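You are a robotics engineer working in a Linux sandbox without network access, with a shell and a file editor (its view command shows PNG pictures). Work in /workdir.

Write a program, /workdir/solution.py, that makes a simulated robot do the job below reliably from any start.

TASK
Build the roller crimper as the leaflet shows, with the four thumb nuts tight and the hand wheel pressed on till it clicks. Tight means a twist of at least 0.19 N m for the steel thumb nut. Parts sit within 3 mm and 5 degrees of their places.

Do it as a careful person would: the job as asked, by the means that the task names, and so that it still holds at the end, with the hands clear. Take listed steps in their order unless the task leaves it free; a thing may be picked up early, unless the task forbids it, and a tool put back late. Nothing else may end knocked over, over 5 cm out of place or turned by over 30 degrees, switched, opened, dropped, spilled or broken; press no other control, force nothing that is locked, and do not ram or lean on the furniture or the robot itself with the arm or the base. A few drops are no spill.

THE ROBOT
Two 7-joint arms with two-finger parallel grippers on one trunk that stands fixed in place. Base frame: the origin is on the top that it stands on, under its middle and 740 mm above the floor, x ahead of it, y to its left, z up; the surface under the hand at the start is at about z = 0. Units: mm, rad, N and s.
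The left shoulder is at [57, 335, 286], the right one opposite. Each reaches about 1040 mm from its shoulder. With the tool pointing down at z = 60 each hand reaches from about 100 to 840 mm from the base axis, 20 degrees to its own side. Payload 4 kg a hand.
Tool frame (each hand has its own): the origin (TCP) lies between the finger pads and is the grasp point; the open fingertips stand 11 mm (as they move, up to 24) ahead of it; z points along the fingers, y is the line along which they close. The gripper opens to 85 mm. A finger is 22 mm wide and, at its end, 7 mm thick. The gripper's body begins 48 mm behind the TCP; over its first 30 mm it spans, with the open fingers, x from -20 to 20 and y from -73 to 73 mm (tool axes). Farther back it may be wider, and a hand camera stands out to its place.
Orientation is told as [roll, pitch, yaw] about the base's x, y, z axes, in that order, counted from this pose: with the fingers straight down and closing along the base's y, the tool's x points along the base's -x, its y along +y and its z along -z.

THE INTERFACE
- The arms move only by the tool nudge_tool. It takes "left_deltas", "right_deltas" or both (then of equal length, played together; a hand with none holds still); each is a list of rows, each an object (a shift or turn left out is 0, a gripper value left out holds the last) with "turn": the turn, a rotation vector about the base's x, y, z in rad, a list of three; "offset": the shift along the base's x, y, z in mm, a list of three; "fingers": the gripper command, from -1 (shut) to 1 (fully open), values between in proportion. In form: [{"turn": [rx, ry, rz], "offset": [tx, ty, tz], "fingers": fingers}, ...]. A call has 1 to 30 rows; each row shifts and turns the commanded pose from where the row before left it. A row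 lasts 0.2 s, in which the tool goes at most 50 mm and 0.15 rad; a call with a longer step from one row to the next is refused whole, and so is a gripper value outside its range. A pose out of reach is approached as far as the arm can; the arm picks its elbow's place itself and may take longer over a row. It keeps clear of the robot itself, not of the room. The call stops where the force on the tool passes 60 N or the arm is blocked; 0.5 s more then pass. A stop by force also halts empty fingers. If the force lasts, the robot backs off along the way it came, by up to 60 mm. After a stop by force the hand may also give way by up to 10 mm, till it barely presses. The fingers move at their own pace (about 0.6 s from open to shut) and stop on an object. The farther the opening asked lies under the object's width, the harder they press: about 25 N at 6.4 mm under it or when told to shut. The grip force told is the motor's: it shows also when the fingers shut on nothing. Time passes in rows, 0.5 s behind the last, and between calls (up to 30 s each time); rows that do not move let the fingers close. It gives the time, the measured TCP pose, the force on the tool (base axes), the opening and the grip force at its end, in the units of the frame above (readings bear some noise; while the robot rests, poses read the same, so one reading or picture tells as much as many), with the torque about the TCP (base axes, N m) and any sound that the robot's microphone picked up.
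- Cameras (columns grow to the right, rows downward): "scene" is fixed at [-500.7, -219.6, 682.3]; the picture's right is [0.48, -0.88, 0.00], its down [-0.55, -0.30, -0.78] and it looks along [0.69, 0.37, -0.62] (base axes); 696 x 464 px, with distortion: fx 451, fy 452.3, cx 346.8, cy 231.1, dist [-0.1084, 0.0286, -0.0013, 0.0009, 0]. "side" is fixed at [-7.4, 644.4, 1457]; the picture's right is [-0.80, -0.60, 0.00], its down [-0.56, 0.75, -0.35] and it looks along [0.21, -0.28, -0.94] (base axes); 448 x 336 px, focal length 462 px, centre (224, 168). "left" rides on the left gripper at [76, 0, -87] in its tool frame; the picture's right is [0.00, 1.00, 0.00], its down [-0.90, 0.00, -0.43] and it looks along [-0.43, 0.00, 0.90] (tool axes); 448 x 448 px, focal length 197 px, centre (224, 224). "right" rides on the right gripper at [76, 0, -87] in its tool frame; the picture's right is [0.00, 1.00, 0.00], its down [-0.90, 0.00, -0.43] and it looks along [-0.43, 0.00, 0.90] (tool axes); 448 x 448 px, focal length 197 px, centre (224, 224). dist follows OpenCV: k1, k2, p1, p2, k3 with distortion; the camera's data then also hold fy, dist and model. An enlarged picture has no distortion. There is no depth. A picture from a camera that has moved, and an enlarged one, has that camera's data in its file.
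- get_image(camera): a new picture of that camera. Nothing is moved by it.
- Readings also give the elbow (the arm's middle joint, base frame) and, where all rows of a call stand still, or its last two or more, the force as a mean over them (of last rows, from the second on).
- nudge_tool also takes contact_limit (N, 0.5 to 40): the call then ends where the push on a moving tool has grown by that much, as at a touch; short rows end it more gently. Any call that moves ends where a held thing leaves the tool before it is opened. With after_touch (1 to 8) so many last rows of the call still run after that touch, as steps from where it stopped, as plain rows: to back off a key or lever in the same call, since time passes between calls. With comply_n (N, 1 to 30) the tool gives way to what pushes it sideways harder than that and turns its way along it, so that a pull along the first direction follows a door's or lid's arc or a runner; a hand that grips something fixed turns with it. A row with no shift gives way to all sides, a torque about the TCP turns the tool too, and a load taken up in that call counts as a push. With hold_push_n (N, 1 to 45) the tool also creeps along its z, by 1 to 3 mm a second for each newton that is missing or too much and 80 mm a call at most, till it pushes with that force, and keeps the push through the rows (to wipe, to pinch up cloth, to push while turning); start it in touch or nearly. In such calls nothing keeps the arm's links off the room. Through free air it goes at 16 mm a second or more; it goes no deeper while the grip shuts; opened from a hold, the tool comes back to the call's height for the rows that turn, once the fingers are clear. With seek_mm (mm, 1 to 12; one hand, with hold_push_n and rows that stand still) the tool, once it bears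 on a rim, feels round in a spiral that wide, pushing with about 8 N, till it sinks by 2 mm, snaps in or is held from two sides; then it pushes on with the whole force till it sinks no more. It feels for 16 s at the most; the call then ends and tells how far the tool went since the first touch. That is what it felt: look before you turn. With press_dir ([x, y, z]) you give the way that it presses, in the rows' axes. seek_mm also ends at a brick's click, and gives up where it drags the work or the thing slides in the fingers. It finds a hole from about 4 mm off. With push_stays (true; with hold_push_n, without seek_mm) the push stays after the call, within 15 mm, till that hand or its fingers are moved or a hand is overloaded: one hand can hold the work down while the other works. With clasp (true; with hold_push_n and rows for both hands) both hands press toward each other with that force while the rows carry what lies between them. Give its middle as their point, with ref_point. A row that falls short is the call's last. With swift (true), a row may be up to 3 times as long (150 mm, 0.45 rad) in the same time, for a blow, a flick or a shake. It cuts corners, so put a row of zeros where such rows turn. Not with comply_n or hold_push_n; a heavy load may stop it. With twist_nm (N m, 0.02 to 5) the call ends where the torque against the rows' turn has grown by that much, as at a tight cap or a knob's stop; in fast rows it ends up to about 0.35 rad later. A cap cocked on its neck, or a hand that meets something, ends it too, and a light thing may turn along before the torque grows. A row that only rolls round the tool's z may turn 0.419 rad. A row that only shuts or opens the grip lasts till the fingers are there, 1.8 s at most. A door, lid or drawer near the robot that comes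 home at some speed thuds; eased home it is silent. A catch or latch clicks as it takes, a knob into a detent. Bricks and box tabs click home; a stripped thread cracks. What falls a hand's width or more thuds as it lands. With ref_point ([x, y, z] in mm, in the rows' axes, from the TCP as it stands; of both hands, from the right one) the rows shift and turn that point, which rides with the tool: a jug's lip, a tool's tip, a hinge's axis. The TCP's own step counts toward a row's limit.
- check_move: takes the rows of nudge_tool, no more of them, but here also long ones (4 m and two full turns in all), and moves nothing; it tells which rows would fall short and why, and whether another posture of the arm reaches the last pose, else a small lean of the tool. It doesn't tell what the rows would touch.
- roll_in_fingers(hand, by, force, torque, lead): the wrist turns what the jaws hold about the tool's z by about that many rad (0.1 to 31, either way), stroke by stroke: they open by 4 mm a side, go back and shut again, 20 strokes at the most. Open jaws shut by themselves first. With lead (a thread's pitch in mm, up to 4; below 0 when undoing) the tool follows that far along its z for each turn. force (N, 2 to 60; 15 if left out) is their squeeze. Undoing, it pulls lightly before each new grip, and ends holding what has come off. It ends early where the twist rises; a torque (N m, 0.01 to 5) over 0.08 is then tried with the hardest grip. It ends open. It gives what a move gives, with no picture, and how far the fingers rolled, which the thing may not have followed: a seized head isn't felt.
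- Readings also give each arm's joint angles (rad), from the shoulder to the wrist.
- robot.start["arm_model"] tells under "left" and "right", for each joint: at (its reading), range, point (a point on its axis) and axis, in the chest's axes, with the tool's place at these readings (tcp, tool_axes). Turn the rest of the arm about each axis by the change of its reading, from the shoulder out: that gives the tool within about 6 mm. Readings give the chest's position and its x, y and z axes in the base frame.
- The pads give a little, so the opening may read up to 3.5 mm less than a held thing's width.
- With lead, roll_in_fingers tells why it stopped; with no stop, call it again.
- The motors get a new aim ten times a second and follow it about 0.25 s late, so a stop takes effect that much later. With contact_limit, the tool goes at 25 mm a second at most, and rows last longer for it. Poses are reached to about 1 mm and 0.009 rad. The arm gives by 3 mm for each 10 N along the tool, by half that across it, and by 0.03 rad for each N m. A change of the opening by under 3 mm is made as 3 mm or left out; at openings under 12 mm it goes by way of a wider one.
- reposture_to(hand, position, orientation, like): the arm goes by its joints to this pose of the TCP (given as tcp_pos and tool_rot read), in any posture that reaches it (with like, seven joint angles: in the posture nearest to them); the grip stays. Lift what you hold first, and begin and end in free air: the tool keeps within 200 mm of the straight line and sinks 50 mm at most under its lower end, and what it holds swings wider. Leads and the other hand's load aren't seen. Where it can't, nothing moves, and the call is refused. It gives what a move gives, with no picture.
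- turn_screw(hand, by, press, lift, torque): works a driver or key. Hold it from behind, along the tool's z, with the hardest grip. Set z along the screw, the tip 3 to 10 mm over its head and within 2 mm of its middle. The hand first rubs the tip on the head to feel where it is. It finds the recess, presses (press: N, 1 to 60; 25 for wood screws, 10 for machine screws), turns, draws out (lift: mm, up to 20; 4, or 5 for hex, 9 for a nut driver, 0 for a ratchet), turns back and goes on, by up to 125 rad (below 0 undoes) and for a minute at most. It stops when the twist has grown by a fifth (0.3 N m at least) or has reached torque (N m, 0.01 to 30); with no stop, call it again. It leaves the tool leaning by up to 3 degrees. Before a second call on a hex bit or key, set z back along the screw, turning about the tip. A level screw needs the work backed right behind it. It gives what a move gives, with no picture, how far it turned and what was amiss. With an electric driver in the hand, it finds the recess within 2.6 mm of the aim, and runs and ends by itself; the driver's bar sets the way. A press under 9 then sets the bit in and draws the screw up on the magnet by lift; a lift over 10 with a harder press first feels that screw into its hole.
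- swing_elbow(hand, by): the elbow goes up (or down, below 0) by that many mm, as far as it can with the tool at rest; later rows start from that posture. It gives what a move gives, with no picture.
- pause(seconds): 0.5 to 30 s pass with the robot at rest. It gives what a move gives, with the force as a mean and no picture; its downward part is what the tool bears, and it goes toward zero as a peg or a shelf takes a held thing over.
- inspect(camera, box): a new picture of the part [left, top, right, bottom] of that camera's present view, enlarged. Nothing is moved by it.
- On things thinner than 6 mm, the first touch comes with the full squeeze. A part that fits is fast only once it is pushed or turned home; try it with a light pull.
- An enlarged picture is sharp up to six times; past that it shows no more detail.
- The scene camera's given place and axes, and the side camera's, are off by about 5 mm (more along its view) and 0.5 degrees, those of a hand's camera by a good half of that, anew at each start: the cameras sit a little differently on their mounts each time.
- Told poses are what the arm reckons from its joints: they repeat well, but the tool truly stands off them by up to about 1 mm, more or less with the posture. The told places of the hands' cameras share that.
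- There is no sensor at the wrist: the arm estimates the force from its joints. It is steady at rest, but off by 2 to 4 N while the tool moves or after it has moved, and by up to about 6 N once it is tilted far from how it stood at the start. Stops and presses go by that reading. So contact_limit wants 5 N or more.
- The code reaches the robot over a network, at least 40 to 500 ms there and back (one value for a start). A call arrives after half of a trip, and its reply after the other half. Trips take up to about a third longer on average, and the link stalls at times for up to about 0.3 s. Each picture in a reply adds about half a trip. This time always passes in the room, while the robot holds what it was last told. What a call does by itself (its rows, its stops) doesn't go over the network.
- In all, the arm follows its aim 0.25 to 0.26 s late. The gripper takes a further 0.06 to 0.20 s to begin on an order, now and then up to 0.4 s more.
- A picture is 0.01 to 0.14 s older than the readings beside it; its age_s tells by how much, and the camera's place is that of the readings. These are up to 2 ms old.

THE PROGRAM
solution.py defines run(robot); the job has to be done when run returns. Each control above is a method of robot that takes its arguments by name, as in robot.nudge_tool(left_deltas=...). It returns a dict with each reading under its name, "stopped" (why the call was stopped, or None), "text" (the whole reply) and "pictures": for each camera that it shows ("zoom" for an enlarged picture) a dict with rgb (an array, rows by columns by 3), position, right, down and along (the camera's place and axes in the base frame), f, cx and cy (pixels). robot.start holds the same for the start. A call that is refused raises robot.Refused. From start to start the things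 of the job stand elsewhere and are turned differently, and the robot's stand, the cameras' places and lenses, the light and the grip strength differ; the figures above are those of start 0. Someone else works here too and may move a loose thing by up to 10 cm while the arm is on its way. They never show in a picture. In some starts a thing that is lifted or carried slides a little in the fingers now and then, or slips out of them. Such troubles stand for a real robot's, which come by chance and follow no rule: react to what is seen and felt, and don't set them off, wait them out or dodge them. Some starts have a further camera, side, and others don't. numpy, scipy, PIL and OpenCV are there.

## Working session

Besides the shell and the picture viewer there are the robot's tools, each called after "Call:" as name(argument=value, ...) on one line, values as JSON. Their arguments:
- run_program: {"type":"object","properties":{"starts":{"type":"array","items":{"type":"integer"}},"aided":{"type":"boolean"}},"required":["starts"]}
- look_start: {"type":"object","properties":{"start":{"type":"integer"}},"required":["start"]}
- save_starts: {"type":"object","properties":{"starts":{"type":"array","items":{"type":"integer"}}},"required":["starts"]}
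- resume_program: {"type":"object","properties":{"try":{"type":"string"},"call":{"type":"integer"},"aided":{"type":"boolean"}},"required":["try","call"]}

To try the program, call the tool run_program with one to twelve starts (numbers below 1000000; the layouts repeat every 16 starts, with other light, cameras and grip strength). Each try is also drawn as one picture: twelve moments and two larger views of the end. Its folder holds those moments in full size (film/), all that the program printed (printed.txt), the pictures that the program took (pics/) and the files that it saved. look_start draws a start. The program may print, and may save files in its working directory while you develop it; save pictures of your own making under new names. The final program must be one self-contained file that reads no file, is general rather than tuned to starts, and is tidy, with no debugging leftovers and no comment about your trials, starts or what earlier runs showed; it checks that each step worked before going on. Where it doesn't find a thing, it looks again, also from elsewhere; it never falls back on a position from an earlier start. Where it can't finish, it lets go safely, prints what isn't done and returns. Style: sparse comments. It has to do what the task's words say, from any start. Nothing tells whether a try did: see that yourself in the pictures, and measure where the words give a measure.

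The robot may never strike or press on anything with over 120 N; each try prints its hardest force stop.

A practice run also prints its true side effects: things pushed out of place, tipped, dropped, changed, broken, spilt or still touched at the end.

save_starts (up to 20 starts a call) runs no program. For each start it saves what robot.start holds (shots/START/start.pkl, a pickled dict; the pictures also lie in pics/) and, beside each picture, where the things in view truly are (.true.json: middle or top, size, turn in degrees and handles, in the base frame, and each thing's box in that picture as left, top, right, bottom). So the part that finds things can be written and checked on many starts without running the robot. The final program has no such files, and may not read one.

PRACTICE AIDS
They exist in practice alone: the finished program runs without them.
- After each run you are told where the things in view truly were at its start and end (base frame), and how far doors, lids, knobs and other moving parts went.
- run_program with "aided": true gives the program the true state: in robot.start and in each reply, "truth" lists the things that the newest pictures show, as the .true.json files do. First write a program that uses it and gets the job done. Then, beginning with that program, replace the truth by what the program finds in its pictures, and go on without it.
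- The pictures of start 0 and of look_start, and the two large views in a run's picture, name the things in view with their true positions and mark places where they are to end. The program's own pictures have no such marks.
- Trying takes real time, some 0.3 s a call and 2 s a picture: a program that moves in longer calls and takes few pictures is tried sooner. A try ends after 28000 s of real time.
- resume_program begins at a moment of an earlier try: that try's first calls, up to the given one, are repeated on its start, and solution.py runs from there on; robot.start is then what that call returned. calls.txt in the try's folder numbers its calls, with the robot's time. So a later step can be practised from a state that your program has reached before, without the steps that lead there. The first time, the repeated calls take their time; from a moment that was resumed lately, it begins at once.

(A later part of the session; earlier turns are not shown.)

```bash
cd /workdir && cat src/40_find.py src/50_arm.py
```

```text
# ---------------------------------------------------------------- finding things

def find_plate(views):
    """The plate's rough pose from any pictures, or None."""
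    cell, xs, ys = 4, np.arange(-200, 900, 4), np.arange(-700, 700, 4)
    points = np.c_[grid(xs, ys), np.full(len(xs) * len(ys), PLATE_TOP)]
    green = sum(v.shows('green', points) for v in views)
    brown = sum(v.shows('table', points) for v in views)
    evidence = ((green - brown) / np.maximum(green + brown, 1)).reshape(len(xs), -1).astype(np.float32)
    offsets = grid(*[np.arange(-190, 191, cell)] * 2)
    best = (0, None)
    for yaw in np.radians(np.arange(0, 180, 2)):
        beyond = (np.abs(offsets @ turn(yaw * EZ)[:2, :2]) - [145, 75]).max(1)
        kernel = (beyond < 0) / (beyond < 0).sum() - ((beyond > 0) & (beyond < 24)) / 3000
        score = cv2.matchTemplate(evidence, kernel.reshape(96, 96).astype(np.float32), cv2.TM_CCORR)
        i, j = np.unravel_index(score.argmax(), score.shape)
        if score[i, j] > best[0]:
            best = score[i, j], shift(xs[i] + 190, ys[j] + 190) @ turn(yaw * EZ)
    if best[0] < .6:
        return None
    marks = grid(np.arange(-46, 47, 2), np.arange(-74, -40, 2), [PLATE_TOP])
    options = [best[1], best[1] @ turn(np.pi * EZ)]
    yellow = [sum(v.shows('mark', carry(T, marks)).mean() for v in views) for T in options]
    return options[np.argmax(yellow)] if max(yellow) > max(.05, 2 * min(yellow)) else None


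def calibrate(views, plate):
    """Fits the plate and the camera's place on its mount to several views of one hand."""
    x = np.zeros(9 + 6 * len(views))
    spread = np.r_[15, 15, .08, [3] * 3, [.007] * 3, np.tile([.35] * 3 + [.001] * 3, len(views))]
    stiffness = np.diag(1 / spread ** 2)
    for reach in (6, 6, 4, 3, 2, 1, .6, 0, 0):
        A, b, shares = stiffness.copy(), -stiffness @ x, []
        for i, view in enumerate(views):
            own = slice(9 + 6 * i, 15 + 6 * i)
            a, c, met, weights = edge_equations(
                view, plate_outline,
                lambda y: (plate @ shift(y[0], y[1]) @ turn(y[2] * EZ), view.told @ twist(y[3:9] + y[own])),
                x, max(reach * view.scale(plate[:3, 3]), 1.5), [*range(9), *range(own.start, own.stop)])
            A, b = A + a, b + c
            shares.append(met @ weights / max(weights.sum(), 60))
        x += np.linalg.solve(A, b)
    return plate @ shift(x[0], x[1]) @ turn(x[2] * EZ), twist(x[3:9]), np.median(shares)


def find_leaflet(views, plate):
    """Pose of the middle of the leaflet's lower edge, or None."""
    w = LEAFLET_SIZE[0] / 2
    up = np.array([0, np.cos(LEAFLET_SLOPE), np.sin(LEAFLET_SLOPE)])
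    along, rise = np.linspace(6 - w, w - 6, 21), np.linspace(8, 100, 8)
    paper = np.array([x * EX + 7 * up for x in along] + [s * (w - 6) * EX + r * up for s in (-1, 1) for r in rise])
    around = np.array([(x, -7, 0) for x in along] + [s * (w + 7) * EX + r * up for s in (-1, 1) for r in rise])

    def scores(options):
        total, seen = 0, 1e-3
        for view in views:
            inner, outer = (np.vstack([carry(T, p) for T in options]) for p in (paper, around))
            both = view.sees(inner) & view.sees(outer)
            step = view.sample(view.colours['white'], view.project(inner)) - \
                view.sample(view.colours['white'], view.project(outer))
            total = total + (step * both).reshape(len(options), -1).sum(1)
            seen = seen + both.reshape(len(options), -1).sum(1)
        return total / np.maximum(seen, 30)

    best = plate @ shift(y=190)
    for x, y, yaw in ((np.arange(-100, 101, 12), np.arange(-80, 81, 7), np.arange(-.12, .13, .04)),
                      (np.arange(-15, 16, 3), np.arange(-8, 9, 2), np.arange(-.03, .04, .01))):
        options = [best @ shift(a, b) @ turn(c * EZ) for a, b, c in grid(x, y, yaw)]
        found = scores(options)
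        best = options[found.argmax()]
    return best if found.max() > .3 else None


def leaflet_solids(T):
    w, h = LEAFLET_SIZE
    return moved(T @ turn(LEAFLET_SLOPE * EX), [box((0, h / 2, -100), (w / 2 + 3, h / 2 + 3, 104))])


def find_table(views, plate):
    """The table's least and greatest x and y in the plate's frame."""
    steps = np.arange(-1000, 1001, 10)
    points = carry(plate, grid(steps, steps, [0]))
    brown = sum(view.shows('table', points) > .5 for view in views).reshape(len(steps), -1) > 0
    seen = sum(view.sample(view.clear, view.project(points)) for view in views).reshape(len(steps), -1) > 0
    edges = []
    for on, known, across in ((brown, seen, np.abs(steps) < 300), (brown.T, seen.T, np.abs(steps) < 550)):
        off = steps[(on[:, across].sum(1) < .25 * known[:, across].sum(1)) & (known[:, across].mean(1) > .2)]
        edges.append([max(off[off < -300], default=-700), min(off[off > 300], default=700)])
    return np.array(edges, float).T


def matches(view, kind, near, reach, least=.4):
    """Places within reach of near where the part's silhouette fits its colour, as (score, pose)."""
    cell = np.interp(max(kind.size), [16, 70, 220], [1, 1.6, 2.5])
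    lean = norm((view.eye - near)[:2]) / (view.eye[2] - near[2])
    n = int((norm(kind.half[:2]) + kind.half[2] * min(lean, 2) * 1.3 + 8) / cell)
    m = n + int(reach / cell)
    points = near + cell * grid(np.arange(-m, m + 1), np.arange(-m, m + 1), [0])
    evidence = view.shows(kind.colour, points, .35).reshape(2 * m + 1, -1)
    yaws = [0] if kind.form == 'ring' else np.arange(0, np.pi, np.pi / (60 if kind.size[0] > 100 else 30))
    corners, scores = hull_points(kind.solids()[0]), []
    blur = int(2 * max(4, 2.5 / view.scale(near)) / cell) | 1
    for yaw in yaws:
        rays = carry(pose(near) @ turn(yaw * EZ), corners) - view.eye
        flat = (view.eye + rays * (near[2] - view.eye[2]) / rays[:, 2:] - near)[:, 1::-1] / cell + n
        inside = np.zeros((2 * n + 1, 2 * n + 1), np.uint8)
        cv2.fillConvexPoly(inside, cv2.convexHull(np.round(16 * flat).astype(np.int32)), 1, shift=4)
        band = cv2.dilate(inside, np.ones((blur + 2, blur + 2), np.uint8)) - cv2.dilate(inside, None)
        inside = cv2.erode(inside, None)
        kernel = inside / max(inside.sum(), 1) - band / max(band.sum(), 1)
        scores.append(cv2.matchTemplate(evidence, kernel.astype(np.float32), cv2.TM_CCORR))
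    best, which = np.max(scores, 0), np.argmax(scores, 0)
    peaks = (best > least) & (best == cv2.dilate(best, np.ones((int(24 / cell) | 1,) * 2, np.uint8)))
    return sorted(((float(best[i, j]), pose(near + cell * np.array([i + n - m, j + n - m, 0])) @
                    turn(yaws[which[i, j]] * EZ)) for i, j in np.argwhere(peaks)), key=lambda found: -found[0])


def sightings(view, kind, allowed):
    """Every place where the view seems to show this kind of part; allowed tells which points may hold one."""
    mask = (view.colours[kind.colour] * view.clear > .5).astype(np.uint8)
    uv = np.argwhere(mask)[:, ::-1]
    points = view.on_level(uv, kind.rest)
    wrong = ~allowed(points)
    mask[uv[wrong, 1], uv[wrong, 0]] = 0
    count, labels = cv2.connectedComponents(cv2.morphologyEx(mask, cv2.MORPH_CLOSE, np.ones((3, 3), np.uint8)))
    found = []
    for label in range(1, count):
        blob = points[(labels[uv[:, 1], uv[:, 0]] == label) & ~wrong]
        if len(blob) < 12:
            continue
        extent, middle = np.ptp(blob, axis=0).max(), (blob.min(0) + blob.max(0)) / 2
        area = len(blob) / view.scale(middle) ** 2 / (kind.size[0] * kind.size[1])
        if area > .25 and .4 * max(kind.size) < extent < 2 * max(kind.size) + 90:
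            found += matches(view, kind, middle, 10 + abs(extent - kind.size[0]) / 2)
    return found


def pointing(view, kind, T):
    """Above zero if the drive roller's stub, or the wheel's red face, is at the +x end of this pose."""
    if kind is WHEEL:
        side = np.sign(carry(inv(T), view.eye)[0])
        face = carry(T, grid([side * kind.half[0]], np.arange(-9, 10, 2), np.arange(-9, 10, 2)))
        return side * (view.shows('red', face).mean() - .15)
    ends = [carry(T, s * grid(np.arange(139, 153), np.arange(-3, 4), [0])) for s in (1, -1)]
    bare = [view.shows('table', end, .5).mean() + view.shows('green', end).mean() for end in ends]
    return bare[1] - bare[0]


def either_way_up(view, found, spread):
    """This fit of a nut, or that of the nut turned over if it accounts for clearly more of the view's edges."""
    T = shift(*3.6 * found.pose[:2, 2]) @ found.pose @ turn(np.pi * EX)
    other = fit([view], NUT.outline, sweep([view], NUT, [T], grid(*[np.arange(-3, 4)] * 2, [0]), 1)[0], spread, 1.5)
    return other if (other.share - .5) * other.weight > (found.share - .5) * found.weight + 5 else found


class Carving:
    """For the space round a point: how far the views agree that a part's colour is there (1) or nothing is (-1)."""

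    def __init__(self, views, evidence, kind, point, ground):
        self.cell = np.interp(kind.size[0], (16, 70, 220), (1, 2, 3))
        across = np.arange(-1, 1, self.cell / (20 + kind.size[0])) * (20 + kind.size[0])
        axes = point[0] + across, point[1] + across, np.arange(-2 * self.cell, 165, self.cell)
        self.points = grid(*axes)
        values = np.mean([view.sample(cv2.GaussianBlur(image, (0, 0), .5 * self.cell * view.scale(point)),
                                      view.project(self.points)) for view, image in zip(views, evidence)], 0)
        likely = np.flatnonzero(values > -.5)
        values[likely[distance(ground, self.points[likely]) < -1]] = -1
        self.values = values.reshape([len(axis) for axis in axes])
        frame, half, radius = kind.solids()[0]
        body = grid(*[np.linspace(1 - h, h - 1, 9 if h > 30 else 4) for h in half])
        if radius:
            body[:, :2] *= (np.abs(body[:, :2]).max(1) / norm(body[:, :2], axis=1))[:, None]
        self.body = carry(frame, body)

    def fill(self, poses):
        """How well the part's body agrees with the carving at each pose."""
        points = self.body @ np.swapaxes(poses[..., :3, :3], -1, -2) + poses[..., None, :3, 3]
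        cells = np.moveaxis(np.round((points - self.points[0]) / self.cell).astype(int), -1, 0)
        return self.values.flat[np.ravel_multi_index(cells, self.values.shape, 'clip')].mean(-1)

    def search(self):
        """Poses with a good fill, the best first, climbed to from random ones."""
        dice, length = np.random.default_rng(0), norm(self.body, axis=1).max()
        weights = np.exp(10. * self.values.ravel())
        poses = np.tile(np.eye(4), (9000, 1, 1))
        poses[:, :3, 3] = self.points[dice.choice(len(weights), len(poses), p=weights / weights.sum())]
        angles = dice.uniform(-np.pi, np.pi, (len(poses), 3))
        angles[:, 1] *= dice.choice((0, .1, .5), len(poses))
        poses[:, :3, :3] = Rotation.from_euler('xyz', angles).as_matrix()
        poses = poses[np.argsort(-self.fill(poses))[:120]]
        for step in np.geomspace(.2 * length, .2 * self.cell, 30):
            spins = dice.normal(0, [.25, .7 * step / length, .7 * step / length], (20, len(poses), 3))
            trials = np.tile(poses, (len(spins) + 1, 1, 1, 1))
            trials[1:, :, :3, :3] @= Rotation.from_rotvec(spins.reshape(-1, 3)).as_matrix().reshape(*spins.shape, 3)
            trials[1:, :, :3, 3] += dice.normal(0, step, spins.shape) * dice.random(spins.shape) ** 2
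            poses = trials[self.fill(trials).argmax(0), np.arange(len(poses))]
        kept = []
        for T in poses[np.argsort(-self.fill(poses))]:
            if all(gap(T, S)[0] > 4 + .15 * length or (length > 35 and abs(T[:3, 0] @ S[:3, 0]) < .98) for S in kept):
                kept.append(T)
        return kept


def attitudes(kind, T):
    """The poses that a carving may not tell from T."""
    if kind.form == 'bar':
        return [T @ turn(roll * EX) for roll in CLOCK]
    if kind.form == 'roller':
        return [T, T @ turn(np.pi * EZ)]
    return [pose(T[:3, 3]) @ turn(yaw * EZ) @ turn(pitch * EY) @ turn(np.pi / 2 * np.cross(kind.axis, EZ))
            for pitch in np.linspace(0, np.pi, 13)
            for yaw in np.linspace(0, 2 * np.pi, int(24 * np.sin(pitch)) + 1, endpoint=False)]


def shafts(views, kind, T):
    """How much steel the views show where a roller at this pose has its two shafts."""
    ends = [carry(T, side * grid(np.arange(115, 134, 3), (-2, 2), (-2, 2))) for side in (1, -1)]
    return np.mean([np.sort([view.shows('steel', end, .3).mean() for view in views])[-2:] for end in ends])


def locate(views, evidence, kind, point, ground, source, former=None):
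    """The part of this kind that the views show near a point; ground is what it may lie on.

    A part that looks the same either way up is taken to have tipped away from the point source.
    In doubt, one that had a former pose is taken to be there still.
    """
    def judged(T, askew):
        spread = [3, 3, 3, .2, .2, .2] if askew else [3, 3, .15, 1e-4, 1e-4, .1]
        T = fit(views, kind.outline, T, spread, 1.2 if kind.form == 'roller' else 2.5).pose
        fits = [fit([view], kind.outline, T, [.5] * 3 + [.003] * 3, .5, rounds=2) for view in views]
        enough = .7 * sum(kind.outline(carry(inv(T), view.eye)).weight for view in views)
        share = .3 + sum((f.share - .3) * f.weight for f in fits) / max(sum(f.weight for f in fits), enough)
        colour = (carving.fill(T) + shafts(views, kind, T)) / 2 if kind.form == 'roller' else carving.fill(T)
        loose = ramp(spacing(ground, beads(moved(T, kind.solids()))), 5, 25)
        part = Part(kind, kind.tidy(T), (1 - trust) * share + trust * colour - .15 * loose - .05 * askew, askew)
        part.info = share, carving.fill(T), colour  #dbg
        return part

    def merit(part):
        away = unit((part.pose[:3, 3] - source) * [1, 1, 0])
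        return part.score + .02 * part.pose[2, 2] + .01 * part.pose[:3, 2] @ away

    trust = .5 if kind.form == 'roller' else .15 if kind is NUT else .25
    carving, found = Carving(views, evidence, kind, point, ground), []
    step = np.interp(kind.size[0], (16, 70), (1.2, 1.8))
    across = step * np.arange(-3, 4)
    along = np.arange(-24, 25, 8) if kind.size[0] > 100 else [0]
    levels = (0, PLATE_TOP, kind.rest - kind.half[2]) if kind.cradled else (0, PLATE_TOP)
    for rough in carving.search()[:4]:
        if kind.form == 'roller':
            rough = max((rough @ shift(x) for x in along), key=lambda T: shafts(views, kind, T) + carving.fill(T))
        poses = attitudes(kind, rough)
        flats = [flat for T in poses for flat in (kind.laid(T, level) for level in levels)
                 if gap(flat, T)[0] < 12 and gap(flat, T)[1] < (.35 if kind.form == 'bar' else .13)]
        found += [judged(T, True) for T in sweep(views, kind, poses, grid(across, across, across - step), step)[:6]]
        if flats:
            found += [judged(T, False) for T in sweep(views, kind, flats, grid(across, across, [0]), step)[:10]]
    best = max(found, key=merit)
    best = max([best] + [judged(kind.laid(best.pose, level), False) for level in levels], key=merit)
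    best = max((judged(best.pose @ turn(np.pi * v), best.askew) for v in (0 * EX, EX, EY, EZ)), key=merit)
    still = former and judged(former.pose, former.askew)
    return still if still and still.score > best.score - .08 else best


# ---------------------------------------------------------------- one arm

class Arm:
    """pose is where the tool is, aim is where it was last told to be."""

    def __init__(self, robot, side):
        self.robot, self.side = robot, side
        self.mount = np.eye(4)
        self.part, self.grasp, self.span = None, None, 0
        self.read(robot.start)
        self.aim = self.pose

    def read(self, reply):
        def value(name):
            return np.array(reply[f'{self.side}_{name}'], float)
        self.pose = pose(value('tcp_pos'), Rotation.from_euler('xyz', value('tool_rot')).as_matrix()) @ DOWN
        self.q, self.elbow = value('joint angles') * JOINT_SIGNS[self.side], value('elbow')
        self.width, self.force = float(value('grip_width')), value('wrist_force')
        self.reply = reply

    @property
    def held(self):
        """The pose of the held part."""
        return self.pose @ self.grasp

    def use(self, control, **arguments):
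        self.read(getattr(self.robot, control)(hand=self.side, **arguments))
        self.aim = self.pose

    def reposture(self, T):
        """Goes to a pose in the plain elbow-up posture that the planning assumes."""
        self.use('reposture_to', position=T[:3, 3].tolist(),
                 orientation=Rotation.from_matrix((T @ DOWN)[:3, :3]).as_euler('xyz').tolist(),
                 like=(joints(self.side, T) * JOINT_SIGNS[self.side]).tolist())

    def rows(self, poses):
        return [{'offset': (B[:3, 3] - A[:3, 3]).tolist(), 'turn': rotvec(B @ inv(A)).tolist()}
                for A, B in zip([self.aim, *poses], poses)]

    def play(self, poses, width=None, **options):
        """Runs through these poses; False if the arm was stopped or fell short."""
        for i in range(0, len(poses), 30):
            rows = self.rows(poses[i:i + 30])
            if width is not None:
                rows[0]['fingers'] = float(np.clip(width / 42.5 - 1, -1, 1))
            self.read(self.robot.nudge_tool(**{f'{self.side}_deltas': rows}, **options))
            self.aim = poses[i + len(rows) - 1]
            if self.reply['stopped']:
                self.aim = self.pose
                tell(self, 'STOP')  #dbg
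            if self.part and (self.width < self.span - 5 or 'left the tool' in (self.reply['stopped'] or '')):
                part, self.part = self.part, None
                raise Astray(f'the {part.kind.name} slipped out of the fingers', self.held[:3, 3])
            apart, angle = gap(self.aim, self.pose)
            if apart > 3 or angle > .03 or 'hold_push_n' in options:
                self.aim = self.pose
            if self.reply['stopped'] or apart > 8:
                return False
        return True

    def line(self, goal, step=30., rest=0, **options):
        apart, angle = gap(self.aim, goal)
        n = int(max(apart / step, angle / min(.12, step / 100))) + 1
        return self.play([blend(self.aim, goal, (i + 1) / n) for i in range(n)] + [goal] * rest, **options)

    def nudge(self, offset):
        """Shifts the aim; gives how far the tool itself went that way."""
        start = self.pose
        self.line(shift(*offset) @ self.aim, 2)
        return (self.pose - start)[:3, 3] @ unit(offset)

    def push(self, force, direction, rows=6, **options):
        self.play([self.aim] * rows, hold_push_n=force, press_dir=list(map(float, direction)), **options)

    def grip(self, width):
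        self.play([self.aim], width)

    def let_go(self, spare):
        part, self.part = self.part, None
        self.grip(self.span + spare)
        return part

    def load(self):
        return moved(self.grasp, self.part.kind.solids()) if self.part else []

    def solids(self):
        return moved(self.pose, gripper(self.width) + self.load()) + links(self.side, self.elbow, self.pose)

    def picture(self, points=None):
        """A picture of the hand's camera, enlarged to just hold these points."""
        if points is None:
            return self.robot.get_image(camera=self.side)['pictures'][self.side]
        local = carry(inv(self.pose @ LENS @ self.mount), points)
        uv = np.clip(PIXELS / 2 + FOCAL * local[:, :2] / np.maximum(local[:, 2:], 1), 0, PIXELS)
        half = np.clip(np.ptp(uv, axis=0).max() / 2, 38, PIXELS / 2)
        middle = np.clip((uv.min(0) + uv.max(0)) / 2, half, PIXELS - half)
        frame = [int(round(c)) for c in np.r_[middle - half, middle + half]]
        return self.robot.inspect(camera=self.side, box=frame)['pictures']['zoom']


def perch(side, azimuth, radius=310, height=340, roll=0.):
    out = turn(azimuth * EZ) @ shift(radius, 0, height)
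    return shift(*SHOULDERS[side][:2]) @ out @ turn((np.pi + roll) * EZ) @ DOWN


def facing(side, point, roll=0.):
    """The tool upright at a point, its camera turned by roll from the side away from the arm's base."""
    x, y = (point - SHOULDERS[side])[:2]
    return perch(side, np.arctan2(y, x), np.hypot(x, y), point[2], roll)


def clearance(side, postures, shape, obstacles):
    """The least gap between the obstacles and the arm in these postures; shape holds the hand's beads."""
    spheres, k = [], np.linspace(0, 1, 8)[:, None]
    for q in postures:
        elbow, T = chain(side, q)
        wrist = T[:3, 3] - WRIST * T[:3, 2]
        arm = np.r_[elbow + .6 * k * (SHOULDERS[side] - elbow), elbow + k * (wrist - elbow)]
        spheres += [np.c_[carry(T, shape[:, :3]), shape[:, 3]], np.c_[arm, np.r_[75 - 20 * k, 75 - 27 * k]]]
    return spacing(obstacles, np.vstack(spheres))


def route(side, start, goal, shape, obstacles, seed, margin=22):
    """Tool poses, a row apart, of a free way between two poses; None if there is none."""
    ends = [joints(side, start), joints(side, goal)]
    if ends[0] is None or not in_reach(ends[1]):
        return None
    room = [min(clearance(side, [q], shape, obstacles) - 3, margin) for q in ends]
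    poses = [shift(z=rise) @ T @ shift(z=-back) for T in (start, goal)
             for rise, back in ((50, 0), (110, 0), (190, 0), (280, 0), (0, 80), (60, 80), (0, 160))]
    dice, low, high = np.random.default_rng(seed), np.minimum(*ends), np.maximum(*ends)
    for radius in np.r_[dice.uniform(150, 600, 70), dice.uniform(130, 230, 30)]:
        q = dice.uniform(low, high)
        poses.append(perch(side, q[0] + dice.normal(0, .3), radius, dice.uniform(180, 450), dice.normal(0, .3) - q[6]))
    vias = [q for q in (joints(side, T) for T in poses) if in_reach(q)]
    nodes = np.array(ends + [q for q in vias if clearance(side, [q], shape, obstacles) >= margin])
    lengths = norm((nodes[:, None] - nodes) * [450, 450, 0, 350, 300, 300, 150], axis=2) + 40
    free = set()

    def between(i, j, step):
        return np.linspace(nodes[i], nodes[j], int(lengths[i, j] / step) + 2)[1:]

    for _ in range(1500):
        before = dijkstra(lengths, indices=0, return_predecessors=True)[1]
        if before[1] < 0:
            break
        path = [1]
        while path[0]:
            path.insert(0, before[path[0]])
        for i, j in zip(path, path[1:]):
            need, postures = min([margin] + [room[k] for k in (i, j) if k < 2]), between(i, j, 25)
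            middle_first = sorted(range(len(postures)), key=lambda k: (k + 1) % 6 * 99 + abs(k - len(postures) / 2))
            if (i, j) in free or all(clearance(side, [postures[k]], shape, obstacles) >= need for k in middle_first):
                free.add((i, j))
            else:
                lengths[i, j] = lengths[j, i] = 0
                break
        else:
            rows = [start]
            for i, j in zip(path, path[1:]):
                fine = [chain(side, q)[1] for q in between(i, j, 6)]
                for T, after in zip(fine, fine[1:]):
                    apart, angle = gap(rows[-1], after)
                    if apart > 42 or angle > .135:
                        rows.append(T)
                rows += [fine[-1]] * 2
            return rows[1:]
    return None
```

```bash
cd /workdir && cat src/60_bench.py src/65_survey.py
```

```text
# ---------------------------------------------------------------- moving about the bench

class Bench:
    """What is known about the table, and how the arms get about on it."""
    HEADROOM = box((0, 0, -50), (2000, 2000, 105))

    def __init__(self, robot):
        self.robot = robot
        self.arms = [Arm(robot, side) for side in SHOULDERS]
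        self.tints = {}
        self.plate, self.edges = None, None
        self.fixtures, self.walls = POST + column('left') + column('right'), []
        self.loose, self.fitted, self.cradles = [], [], {}
        self.perches = {side: [] for side in SHOULDERS}
        self.setbacks = 0

    def other(self, arm):
        return self.arms[arm is self.arms[0]]

    def built(self):
        pegs = [] if self.plate is None else moved(self.plate, PEGS)
        return pegs + [solid for part in self.fitted for solid in part.solids()]

    def scenery(self, but=None):
        return self.fixtures + self.built() + [s for part in self.loose if part is not but for s in part.solids()]

    def stands(self):
        """The plate itself and the cradles."""
        cradles = {part.kind: part.cradle() for part in self.loose if part.kind.cradled}
        solids = [cradle.solids()[0] for cradle in {**cradles, **self.cradles}.values() if cradle.score > SURE]
        return moved(self.plate, [SLAB]) + [(T, half + (3, 4, 0), 0) for T, half, _ in solids]

    def view(self, camera, picture, of_load=False):
        blind = list(self.fixtures)
        for arm in self.arms:
            own = moved(arm.pose, fingers(arm.width) + ([] if of_load else arm.load()))
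            blind += own if arm.side == camera else arm.solids()
        blind = [s for s in blind if distance([s], np.array([picture['position']]))[0] > 0]
        if camera not in self.tints:
            self.tints[camera] = table_tint([picture])
        mounts = {arm.side: arm.mount for arm in self.arms}
        return View(picture, self.tints[camera], mounts.get(camera, np.eye(4)), blind)

    def look(self, arm, solids=(), margin=0., of_load=False):
        """A view of the hand's camera, enlarged to hold these solids."""
        points = np.vstack([hull_points(solid, margin) for solid in solids]) if solids else None
        return self.view(arm.side, arm.picture(points), of_load)

    def room(self, arm, poses, width, obstacles):
        postures = [joints(arm.side, T) for T in poses]
        if not all(map(in_reach, postures)):
            return -np.inf
        return clearance(arm.side, postures, hand(round(width)), obstacles + self.walls)

    def way(self, arm, goal, alone=False):
        obstacles = self.scenery() + self.walls + [self.HEADROOM] + ([] if alone else self.other(arm).solids())
        return route(arm.side, arm.aim, goal, beads(gripper(arm.width) + arm.load()), obstacles, self.setbacks)

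    def unwind(self, arm):
        """Undoes a twist between the shoulder's first and third joints, with the upper arm upright."""
        spots = [T for T in self.perches[arm.side] if joints(arm.side, T)[1] < .1 and abs(joints(arm.side, T)[0]) < 1.7
                 and self.room(arm, [T], 85, self.other(arm).solids()) > 60]
        for T in sorted(spots, key=lambda T: gap(T, arm.pose)[0])[:6:2]:
            rows = self.way(arm, T)
            if rows and arm.play(rows):
                print('unwind', arm.side, arm.q)  #dbg
                with suppress(self.robot.Refused):
                    return arm.reposture(T)

    def go(self, arm, goal, width=None):
        if abs(arm.q[2]) > 1:
            self.unwind(arm)
        rows = self.way(arm, goal)
        if not rows:
            raise Trouble(f'the {arm.side} arm finds no free way')
        if not arm.play(rows, width):
            print('held up', arm.q, joints(arm.side, goal), arm.pose[:3, 3], goal[:3, 3])  #dbg
            raise Trouble(f'the {arm.side} arm was held up on its way')
        if norm(arm.elbow - chain(arm.side, joints(arm.side, goal))[0]) > 80:
            arm.use('swing_elbow', by=150)

    def travel(self, arm, goal, width=None, then=()):
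        """Goes to a pose by a free way; the other arm makes room for that and for the poses in then."""
        rows = self.way(arm, goal, alone=True) or []
        self.park(self.other(arm), self.reaching(arm, [arm.pose, *rows[::4], goal, *then]))
        self.go(arm, goal, width)

    @contextmanager
    def visit(self, arm, above, goal, width=None):
        """Brings the hand to a pose above its goal, and back there afterwards whatever has happened."""
        self.travel(arm, above, width, [goal])
        try:
            yield
        finally:
            arm.line(pose(above[:3, 3], arm.aim[:3, :3]), 25)

    def park(self, arm, busy):
        """Takes an idle arm well away from the solids in busy."""
        def room(T):
            return clearance(arm.side, [joints(arm.side, T)], hand(85), busy)

        here = room(arm.pose) if joints(arm.side, arm.pose) is not None else 0
        if here < 110:
            options = [(.05 * gap(T, arm.pose)[0] - min(room(T), 200), T) for T in self.perches[arm.side]]
            for _, T in sorted(options, key=lambda option: option[0])[:6]:
                if room(T) > here + 10 and self.way(arm, T):
                    return self.go(arm, T)

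    def reaching(self, arm, poses):
        """The solids of this arm at these tool poses."""
        return [solid for T in poses if joints(arm.side, T) is not None for solid in
                moved(T, gripper(40)) + links(arm.side, chain(arm.side, joints(arm.side, T))[0], T)]

    def overview(self):
        """More and more views of the table, the later ones from high above whatever may stand on it."""
        views = [self.view(camera, picture) for camera, picture in self.robot.start['pictures'].items()]
        for arm in self.arms:
            arm.line(shift(z=max(390 - arm.pose[2, 3], 0)) @ arm.aim, 45)
            x, y = (arm.pose[:3, 3] - SHOULDERS[arm.side])[:2]
            arm.reposture(perch(arm.side, np.arctan2(y, x), 340, 390))
        yield views
        self.walls = [box((0, 0, 0), (2000, 2000, 290))]
        for azimuth, roll, arm in itertools.product((0, .6, -.6), (1.5, -1.5), self.arms):
            T = perch(arm.side, azimuth, 420, 390, roll)
            if self.way(arm, T):
                self.go(arm, T)
                views.append(self.look(arm))
                yield views

    def get_bearings(self):
        for views in self.overview():
            plate = find_plate(views)
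            leaflet = None if plate is None else find_leaflet(views, plate)
            if leaflet is not None:
                break
        else:
            raise Trouble('the base plate and the leaflet are not found')
        self.plate = plate
        self.edges = low, high = find_table(views, plate)
        self.fixtures += leaflet_solids(leaflet)
        self.walls = moved(plate, [box((0, high[1] + 500, 0), (2000, 500, 2000)),
                                   box((low[0] - 600, 0, 0), (500, 2000, 2000)),
                                   box((high[0] + 600, 0, 0), (500, 2000, 2000)),
                                   box((0, low[1] - 650, 0), (2000, 500, 2000))])
        for arm in self.arms:
            perches = [perch(arm.side, a, radius) for a in np.arange(-2.7, 2.8, .3) for radius in (280, 440, 600)]
            self.perches[arm.side] = [T for T in perches if self.room(arm, [T], 85, self.scenery()) > 35]
        return views

    def calibrate(self, arm):
        """Measures the plate's pose and the seat of this hand's camera from three sides."""
        for _ in range(3):
            views = []
            for roll in (-1.7, 0, 1.7):
                self.travel(arm, facing(arm.side, carry(self.plate, (0, -10, 205)), roll), 85)
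                views.append(self.look(arm, moved(self.plate, [SLAB]), 5))
            plate, mount, share = calibrate(views, self.plate)
            print('calibrate', arm.side, round(share, 2))  #dbg
            if share > .6:
                self.plate, arm.mount = plate, mount
                return
            plate = find_plate(views + [self.look(arm)])
            self.plate = self.plate if plate is None else plate
        raise Trouble('the base plate cannot be measured')


# ---------------------------------------------------------------- keeping track of the parts

SURE = .6


def strain(side, T):
    """How awkward a tool pose is for the arm; infinite out of reach."""
    q = joints(side, T)
    if not in_reach(q) or q[5] < .2:
        return np.inf
    return .2 * abs(q[6]) + 2 * max(abs(q[6]) - 1.5, 0) + 3 * max(q[3] - 2.25, .7 - q[3], 0) + max(abs(q[4]) - 1, 0)


class Survey(Bench):
    """Knows where the loose parts lie, and finds those that have gone astray."""

    @cached_property
    def cells(self):
        (x0, y0), (x1, y1) = self.edges
        cells = carry(self.plate, grid(np.arange(x0, x1, 25), np.arange(y0, y1, 25), [PLATE_TOP + 5]))
        return cells[self.on_table(cells)]

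    def on_table(self, points, beside=()):
        local = carry(inv(self.plate), points)
        low, high = self.edges
        inside = ((local[:, :2] > low + 20) & (local[:, :2] < high - 30)).all(1)
        inside[inside] = distance([*self.fixtures, *beside], points[inside] * [1, 1, 0]) > 3
        return inside

    def vacant(self, kind):
        return [seat for seat in SEATS[kind] if not any(
            part.kind is kind and gap(part.pose, self.plate @ seat)[0] < 5 for part in self.fitted)]

    def note(self, view):
        """Adds what the view shows to the list of loose parts; what is seen from afar counts only as a hint."""
        found = [Part(kind, T, score * np.interp(norm(T[:3, 3] - view.eye), (450, 800), (1, SURE)))
                 for kind in SEATS
                 for score, T in sightings(view, kind, lambda points: self.on_table(points, moved(self.plate, [SLAB])))]
        kept = []
        for part in sorted(self.loose + found, key=lambda part: -part.score):
            apart = [gap(part.pose, other.pose)[0] for other in kept if other.kind is part.kind]
            if len(apart) < part.kind.count and not any(map(part.overlaps, kept)) and \
                    (part.score > SURE or min(apart, default=99) > 45):
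                kept.append(part)
        self.loose = kept

    def around(self, point, radius):
        return np.exp(-(norm((self.cells - point)[:, :2], axis=1) / radius) ** 2)

    def tour(self, interest, count=16):
        """Views of the table's cells, those of most interest first."""
        scenery, lookouts = self.scenery(), []
        for arm, azimuth, radius, roll in itertools.product(self.arms, np.arange(-2.8, 2.9, .4), (260, 400, 540),
                                                            (-1.2, 0, 1.2)):
            T = perch(arm.side, azimuth, radius, 230, roll)
            if self.room(arm, [T], 85, scenery) > 30:
                local = carry(inv(T @ LENS), self.cells)
                seen = (np.abs(local[:, :2]).max(1) < 1.02 * local[:, 2]) & (local[:, 2] < 450)
                blind = self.fixtures + self.built()[len(PEGS):] + moved(T, fingers(85))
                seen[seen] = ~hidden(blind, (T @ LENS)[:3, 3], self.cells[seen], 12)
                lookouts.append((arm, T, seen))
        while count and lookouts:
            gains = [interest @ seen / (1500 + gap(T, arm.pose)[0]) for arm, T, seen in lookouts]
            arm, T, seen = lookouts.pop(int(np.argmax(gains)))
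            if self.way(arm, T, alone=True):
                self.travel(arm, T, 85)
                yield self.look(arm)
                interest, count = np.where(seen, .15 * interest, interest), count - 1

    def take_stock(self):
        """Looks round until every part has been seen well."""
        hints = sum(4 * self.around(part.pose[:3, 3], 60) for part in self.loose if part.score <= SURE)
        tour = self.tour(self.around(self.plate[:3, 3], 600) + hints)
        while sum(part.score > SURE for part in self.loose) < sum(kind.count for kind in SEATS):
            view = next(tour, None)
            if view is None:
                break
            self.note(view)
            trace(self, 'stock', view, None, None, [p.kind.name[:5] for p in self.loose if p.score <= SURE], len(self.loose))  #dbg

    def evidence(self, view, kind):
        """One for pixels that have this kind's colour and no known look-alike, minus one for the bare ground."""
        if kind.colour in ('steel', 'white', 'black'):
            alike, known = (PLAIN, DRIVE, NUT, DOUBLE, LOWER, WHEEL), moved(self.plate, PEGS)
        elif kind.colour in ('yellow', 'gold', 'wood'):
            alike = (DRIVE, TABLE, BUSH)
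            known = moved(self.plate, MARKS) + ([] if kind is DRIVE else self.stands()[1:])
        else:
            alike, known = (kind, WHEEL), []
        parts = [part for part in self.fitted + self.loose if part.score > SURE]
        known += [solid for part in parts if part.kind in alike for solid in part.solids()]
        paint = view.colours['steel' if kind is DOUBLE else kind.colour] * view.free_of(known)
        bare = np.maximum(view.colours['table'], view.colours['green'])
        bare *= view.free_of([solid for part in parts for solid in part.solids()])
        low, high = self.edges
        beyond = view.free_of(moved(self.plate, [box((*(low + high) / 2, 10), (*(high - low) / 2 - 15, 10))]))
        return (paint - bare * (1 - paint)) * view.clear * (1 - beyond)

    def patches(self, view, kind):
        """Lines of sight to the patches of colour that could be a stray part of this kind."""
        scale = view.scale(view.on_level(view.size[None] / 2, 0)[0])
        small, wide = (np.ones((int(mm * scale) + 2 | 1,) * 2, np.uint8) for mm in (1.5, .1 * kind.size[0]))
        mask = (self.evidence(view, kind) > .5).astype(np.uint8)
        mask = cv2.morphologyEx(cv2.morphologyEx(mask, cv2.MORPH_OPEN, small), cv2.MORPH_CLOSE, wide)
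        stats, middles = (a[1:] for a in cv2.connectedComponentsWithStats(mask)[2:])
        points, rays = view.on_level(middles, kind.rest), []
        for (_, _, w, h, area), point, ray, on in zip(stats, points, view.rays(middles), self.on_table(points)):
            scale = view.scale(point)
            if on and area > max(.15 * kind.size[0] * min(kind.size) * scale ** 2, 10) and \
                    max(w, h) / scale < 2 * norm(kind.size) + 60:
                rays.append((view.eye, ray))
        return rays

    def vantages(self, kind, point):
        """An arm and up to three poses from which its camera sees what lies round a point from different sides."""
        scenery, choices = self.scenery(), []
        blind = [solid for solid in scenery if distance([solid], point[None])[0] > 3]
        core = point + grid((-8, 8), (-8, 8), [8])
        rim = hull_points(rod(point, point + EZ, 20 + .6 * kind.size[0]))[::2]
        sights = unit(np.array([(0, -.35, 1), (0, -.8, 1), (.5, -.2, 1), (-.5, -.2, 1), (0, 0, 1)]))
        for arm in self.arms:
            options, chosen, total = [], [], 0
            for azimuth, tilt, sight, more in itertools.product(CLOCK, (0, .35, -.35), sights, (0, 80)):
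                back = carry(LENS, (225 + .4 * kind.size[0] + more) * sight)
                T = shift(*point) @ turn(azimuth * EZ) @ DOWN @ turn(tilt * EY) @ shift(*-back)
                cost, eye = strain(arm.side, T) + 3 * abs(tilt) + more / 80, (T @ LENS)[:3, 3]
                if cost < np.inf and T[2, 3] > 100 and self.room(arm, [T], 85, scenery) > 28:
                    local = carry(inv(T @ LENS), rim)
                    lost = hidden(moved(T, fingers(85)), eye, rim) | (np.abs(local[:, :2]).max(1) > 1.1 * local[:, 2])
                    cost += 10 * hidden(blind, eye, core).mean() + 10 * lost.mean()
                    options.append((cost, T, unit(eye - point)))
            for _ in range(12):
                if options and len(chosen) < 3:
                    costs = [cost + sum(.4 * gap(T, S)[1] + 14 * max(.75 - norm(way - other), 0) for S, other in chosen)
                             for cost, T, way in options]
                    _, T, way = options.pop(int(np.argmin(costs)))
                    if self.way(arm, T, alone=True):
                        chosen, total = chosen + [(T, way)], total + min(costs) - 30
            choices.append((total + norm(arm.pose[:3, 3] - point) / 300, arm, [T for T, _ in chosen]))
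        _, arm, poses = min(choices, key=lambda choice: choice[0])
        return arm, sorted(poses, key=lambda T: abs(joints(arm.side, T)[6] - arm.q[6]))

    def examine(self, kind, ray, height, source):
        """Looks from several sides at what lies on a line of sight; gives the part that fits it best, or None."""
        points, views = at_height(ray, np.arange(3., 140, 2)), []
        belief = -.004 * np.abs(points[:, 2] - height)
        arm, poses = self.vantages(kind, at_height(ray, height))
        for T in poses:
            self.travel(arm, T, 85)
            view = self.look(arm)
            belief += view.sample(cv2.GaussianBlur(self.evidence(view, kind), (0, 0), 3), view.project(points))
            point = points[belief.argmax()]
            trace(self, 'wide', view, None, None, point, belief.max())  #dbg
            if views and belief.max() < -.3:
                return None
            if kind.size[0] < 100:
                view = self.look(arm, [rod(point - 15 * EZ, point + 15 * EZ, 22 + .8 * kind.size[0])])
            views.append(view)
        if len(views) < 2:
            return None
        snapshot(self, kind, views, point, source)  #dbg
        return self.sort_out(kind, views, point, source)

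    def identify(self, kind, views, point, source, former=None):
        evidence = [self.evidence(view, kind) for view in views]
        for view in views:
            view.hide(self.built())
        ground = [TABLETOP, *moved(self.plate, [SLAB])] + [solid for part in self.fitted for solid in part.solids()]
        part = locate(views, evidence, kind, point, ground, source, former)
        if kind in (WHEEL, DRIVE) and sum(pointing(view, kind, part.pose) for view in views) < 0:
            part.pose = part.pose @ turn(np.pi * EZ)
        for view in views:  #dbg
            trace(self, 'examine', view, kind, part.pose, kind.name, part.score, part.info, part.pose[:3, 3], part.pose[2, :3], 'askew' * part.askew)  #dbg
        return part

    def review(self, things, views, point):
        """Finds anew those of these things that lie near a point, where a falling part may have pushed them."""
        near = [thing for thing in things if thing.kind.size[0] > 100 and norm(thing.pose[:3, 3] - point) < 200]
        for thing in near:
            thing.score = .5
        for thing in near:
            found = self.identify(thing.kind, views, thing.pose[:3, 3], point, thing)
            if found.score > .5:
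                thing.pose, thing.askew, thing.score = found.pose, found.askew, .9

    def sort_out(self, kind, views, point, source):
        """The stray part that the views show; after a long one's fall its neighbours are looked over as well."""
        if kind.size[0] > 100:
            self.review([part for part in self.loose if part.kind is not kind], views, point)
        part = self.identify(kind, views, point, source)
        if kind.size[0] > 100 and part.score > .4:
            for view in views:
                view.hide(part.solids())
            self.review(self.cradles.values(), views, point)
        return part

    def suspects(self, kind, place):
        """Lines of sight along which a stray part may lie, each with its likely height."""
        def overviews():
            yield self.look(min(self.arms, key=lambda arm: norm(arm.pose[:3, 3] - place)))
            yield from itertools.islice(tour, 3)
            yield self.view('scene', self.robot.get_image(camera='scene')['pictures']['scene'])
            yield from tour

        def remoteness(ray):
            return norm((at_height(ray, kind.rest) - place)[:2])

        for seat in self.vacant(kind):
            point = carry(self.plate, seat[:3, 3])
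            if norm((point - place)[:2]) < 20 and place[2] > point[2] - 5:
                yield (point, EZ), point[2]
        tour, far = self.tour(.02 + self.around(place, 150)), []
        for i, view in enumerate(overviews()):
            far += self.patches(view, kind)
            trace(self, 'overview', view, None, None, [at_height(ray, kind.rest)[:2].round().tolist() for ray in far])  #dbg
            near = sorted((ray for ray in far if remoteness(ray) < 150 * (i + 1)), key=remoteness)
            far = [ray for ray in far if remoteness(ray) >= 150 * (i + 1)]
            yield from ((ray, kind.rest) for ray in near)

    def hunt(self, kind, place):
        """Finds a stray part however it lies, looking first round the place where it was last."""
        found, tried, enough = [], [], .5 if kind.form == 'roller' else SURE
        for ray, height in self.suspects(kind, place):
            point = at_height(ray, height)
            if sum(norm(point - other) < 20 + .2 * kind.size[0] for other in tried) < 2:
                tried.append(point)
                part = self.examine(kind, ray, height, place)
                if part and part.score > .4 and (part.score < SURE or norm((part.pose[:3, 3] - point)[:2]) > 70):
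                    part = self.examine(kind, (part.pose[:3, 3], EZ), part.pose[2, 3], place) or part
                found += filter(None, [part])
                if len(tried) > 11 or any(part.score > enough for part in found):
                    break
        best = max(found, key=lambda part: part.score, default=None)
        if not best or best.score < .35:
            raise Lost(f'the {kind.name} is not found')
        best.score = 1. if best.score > enough else .5
        self.loose = [part for part in self.loose
                      if not (part.overlaps(best) and (part.kind is kind or part.score < SURE))] + [best]
```

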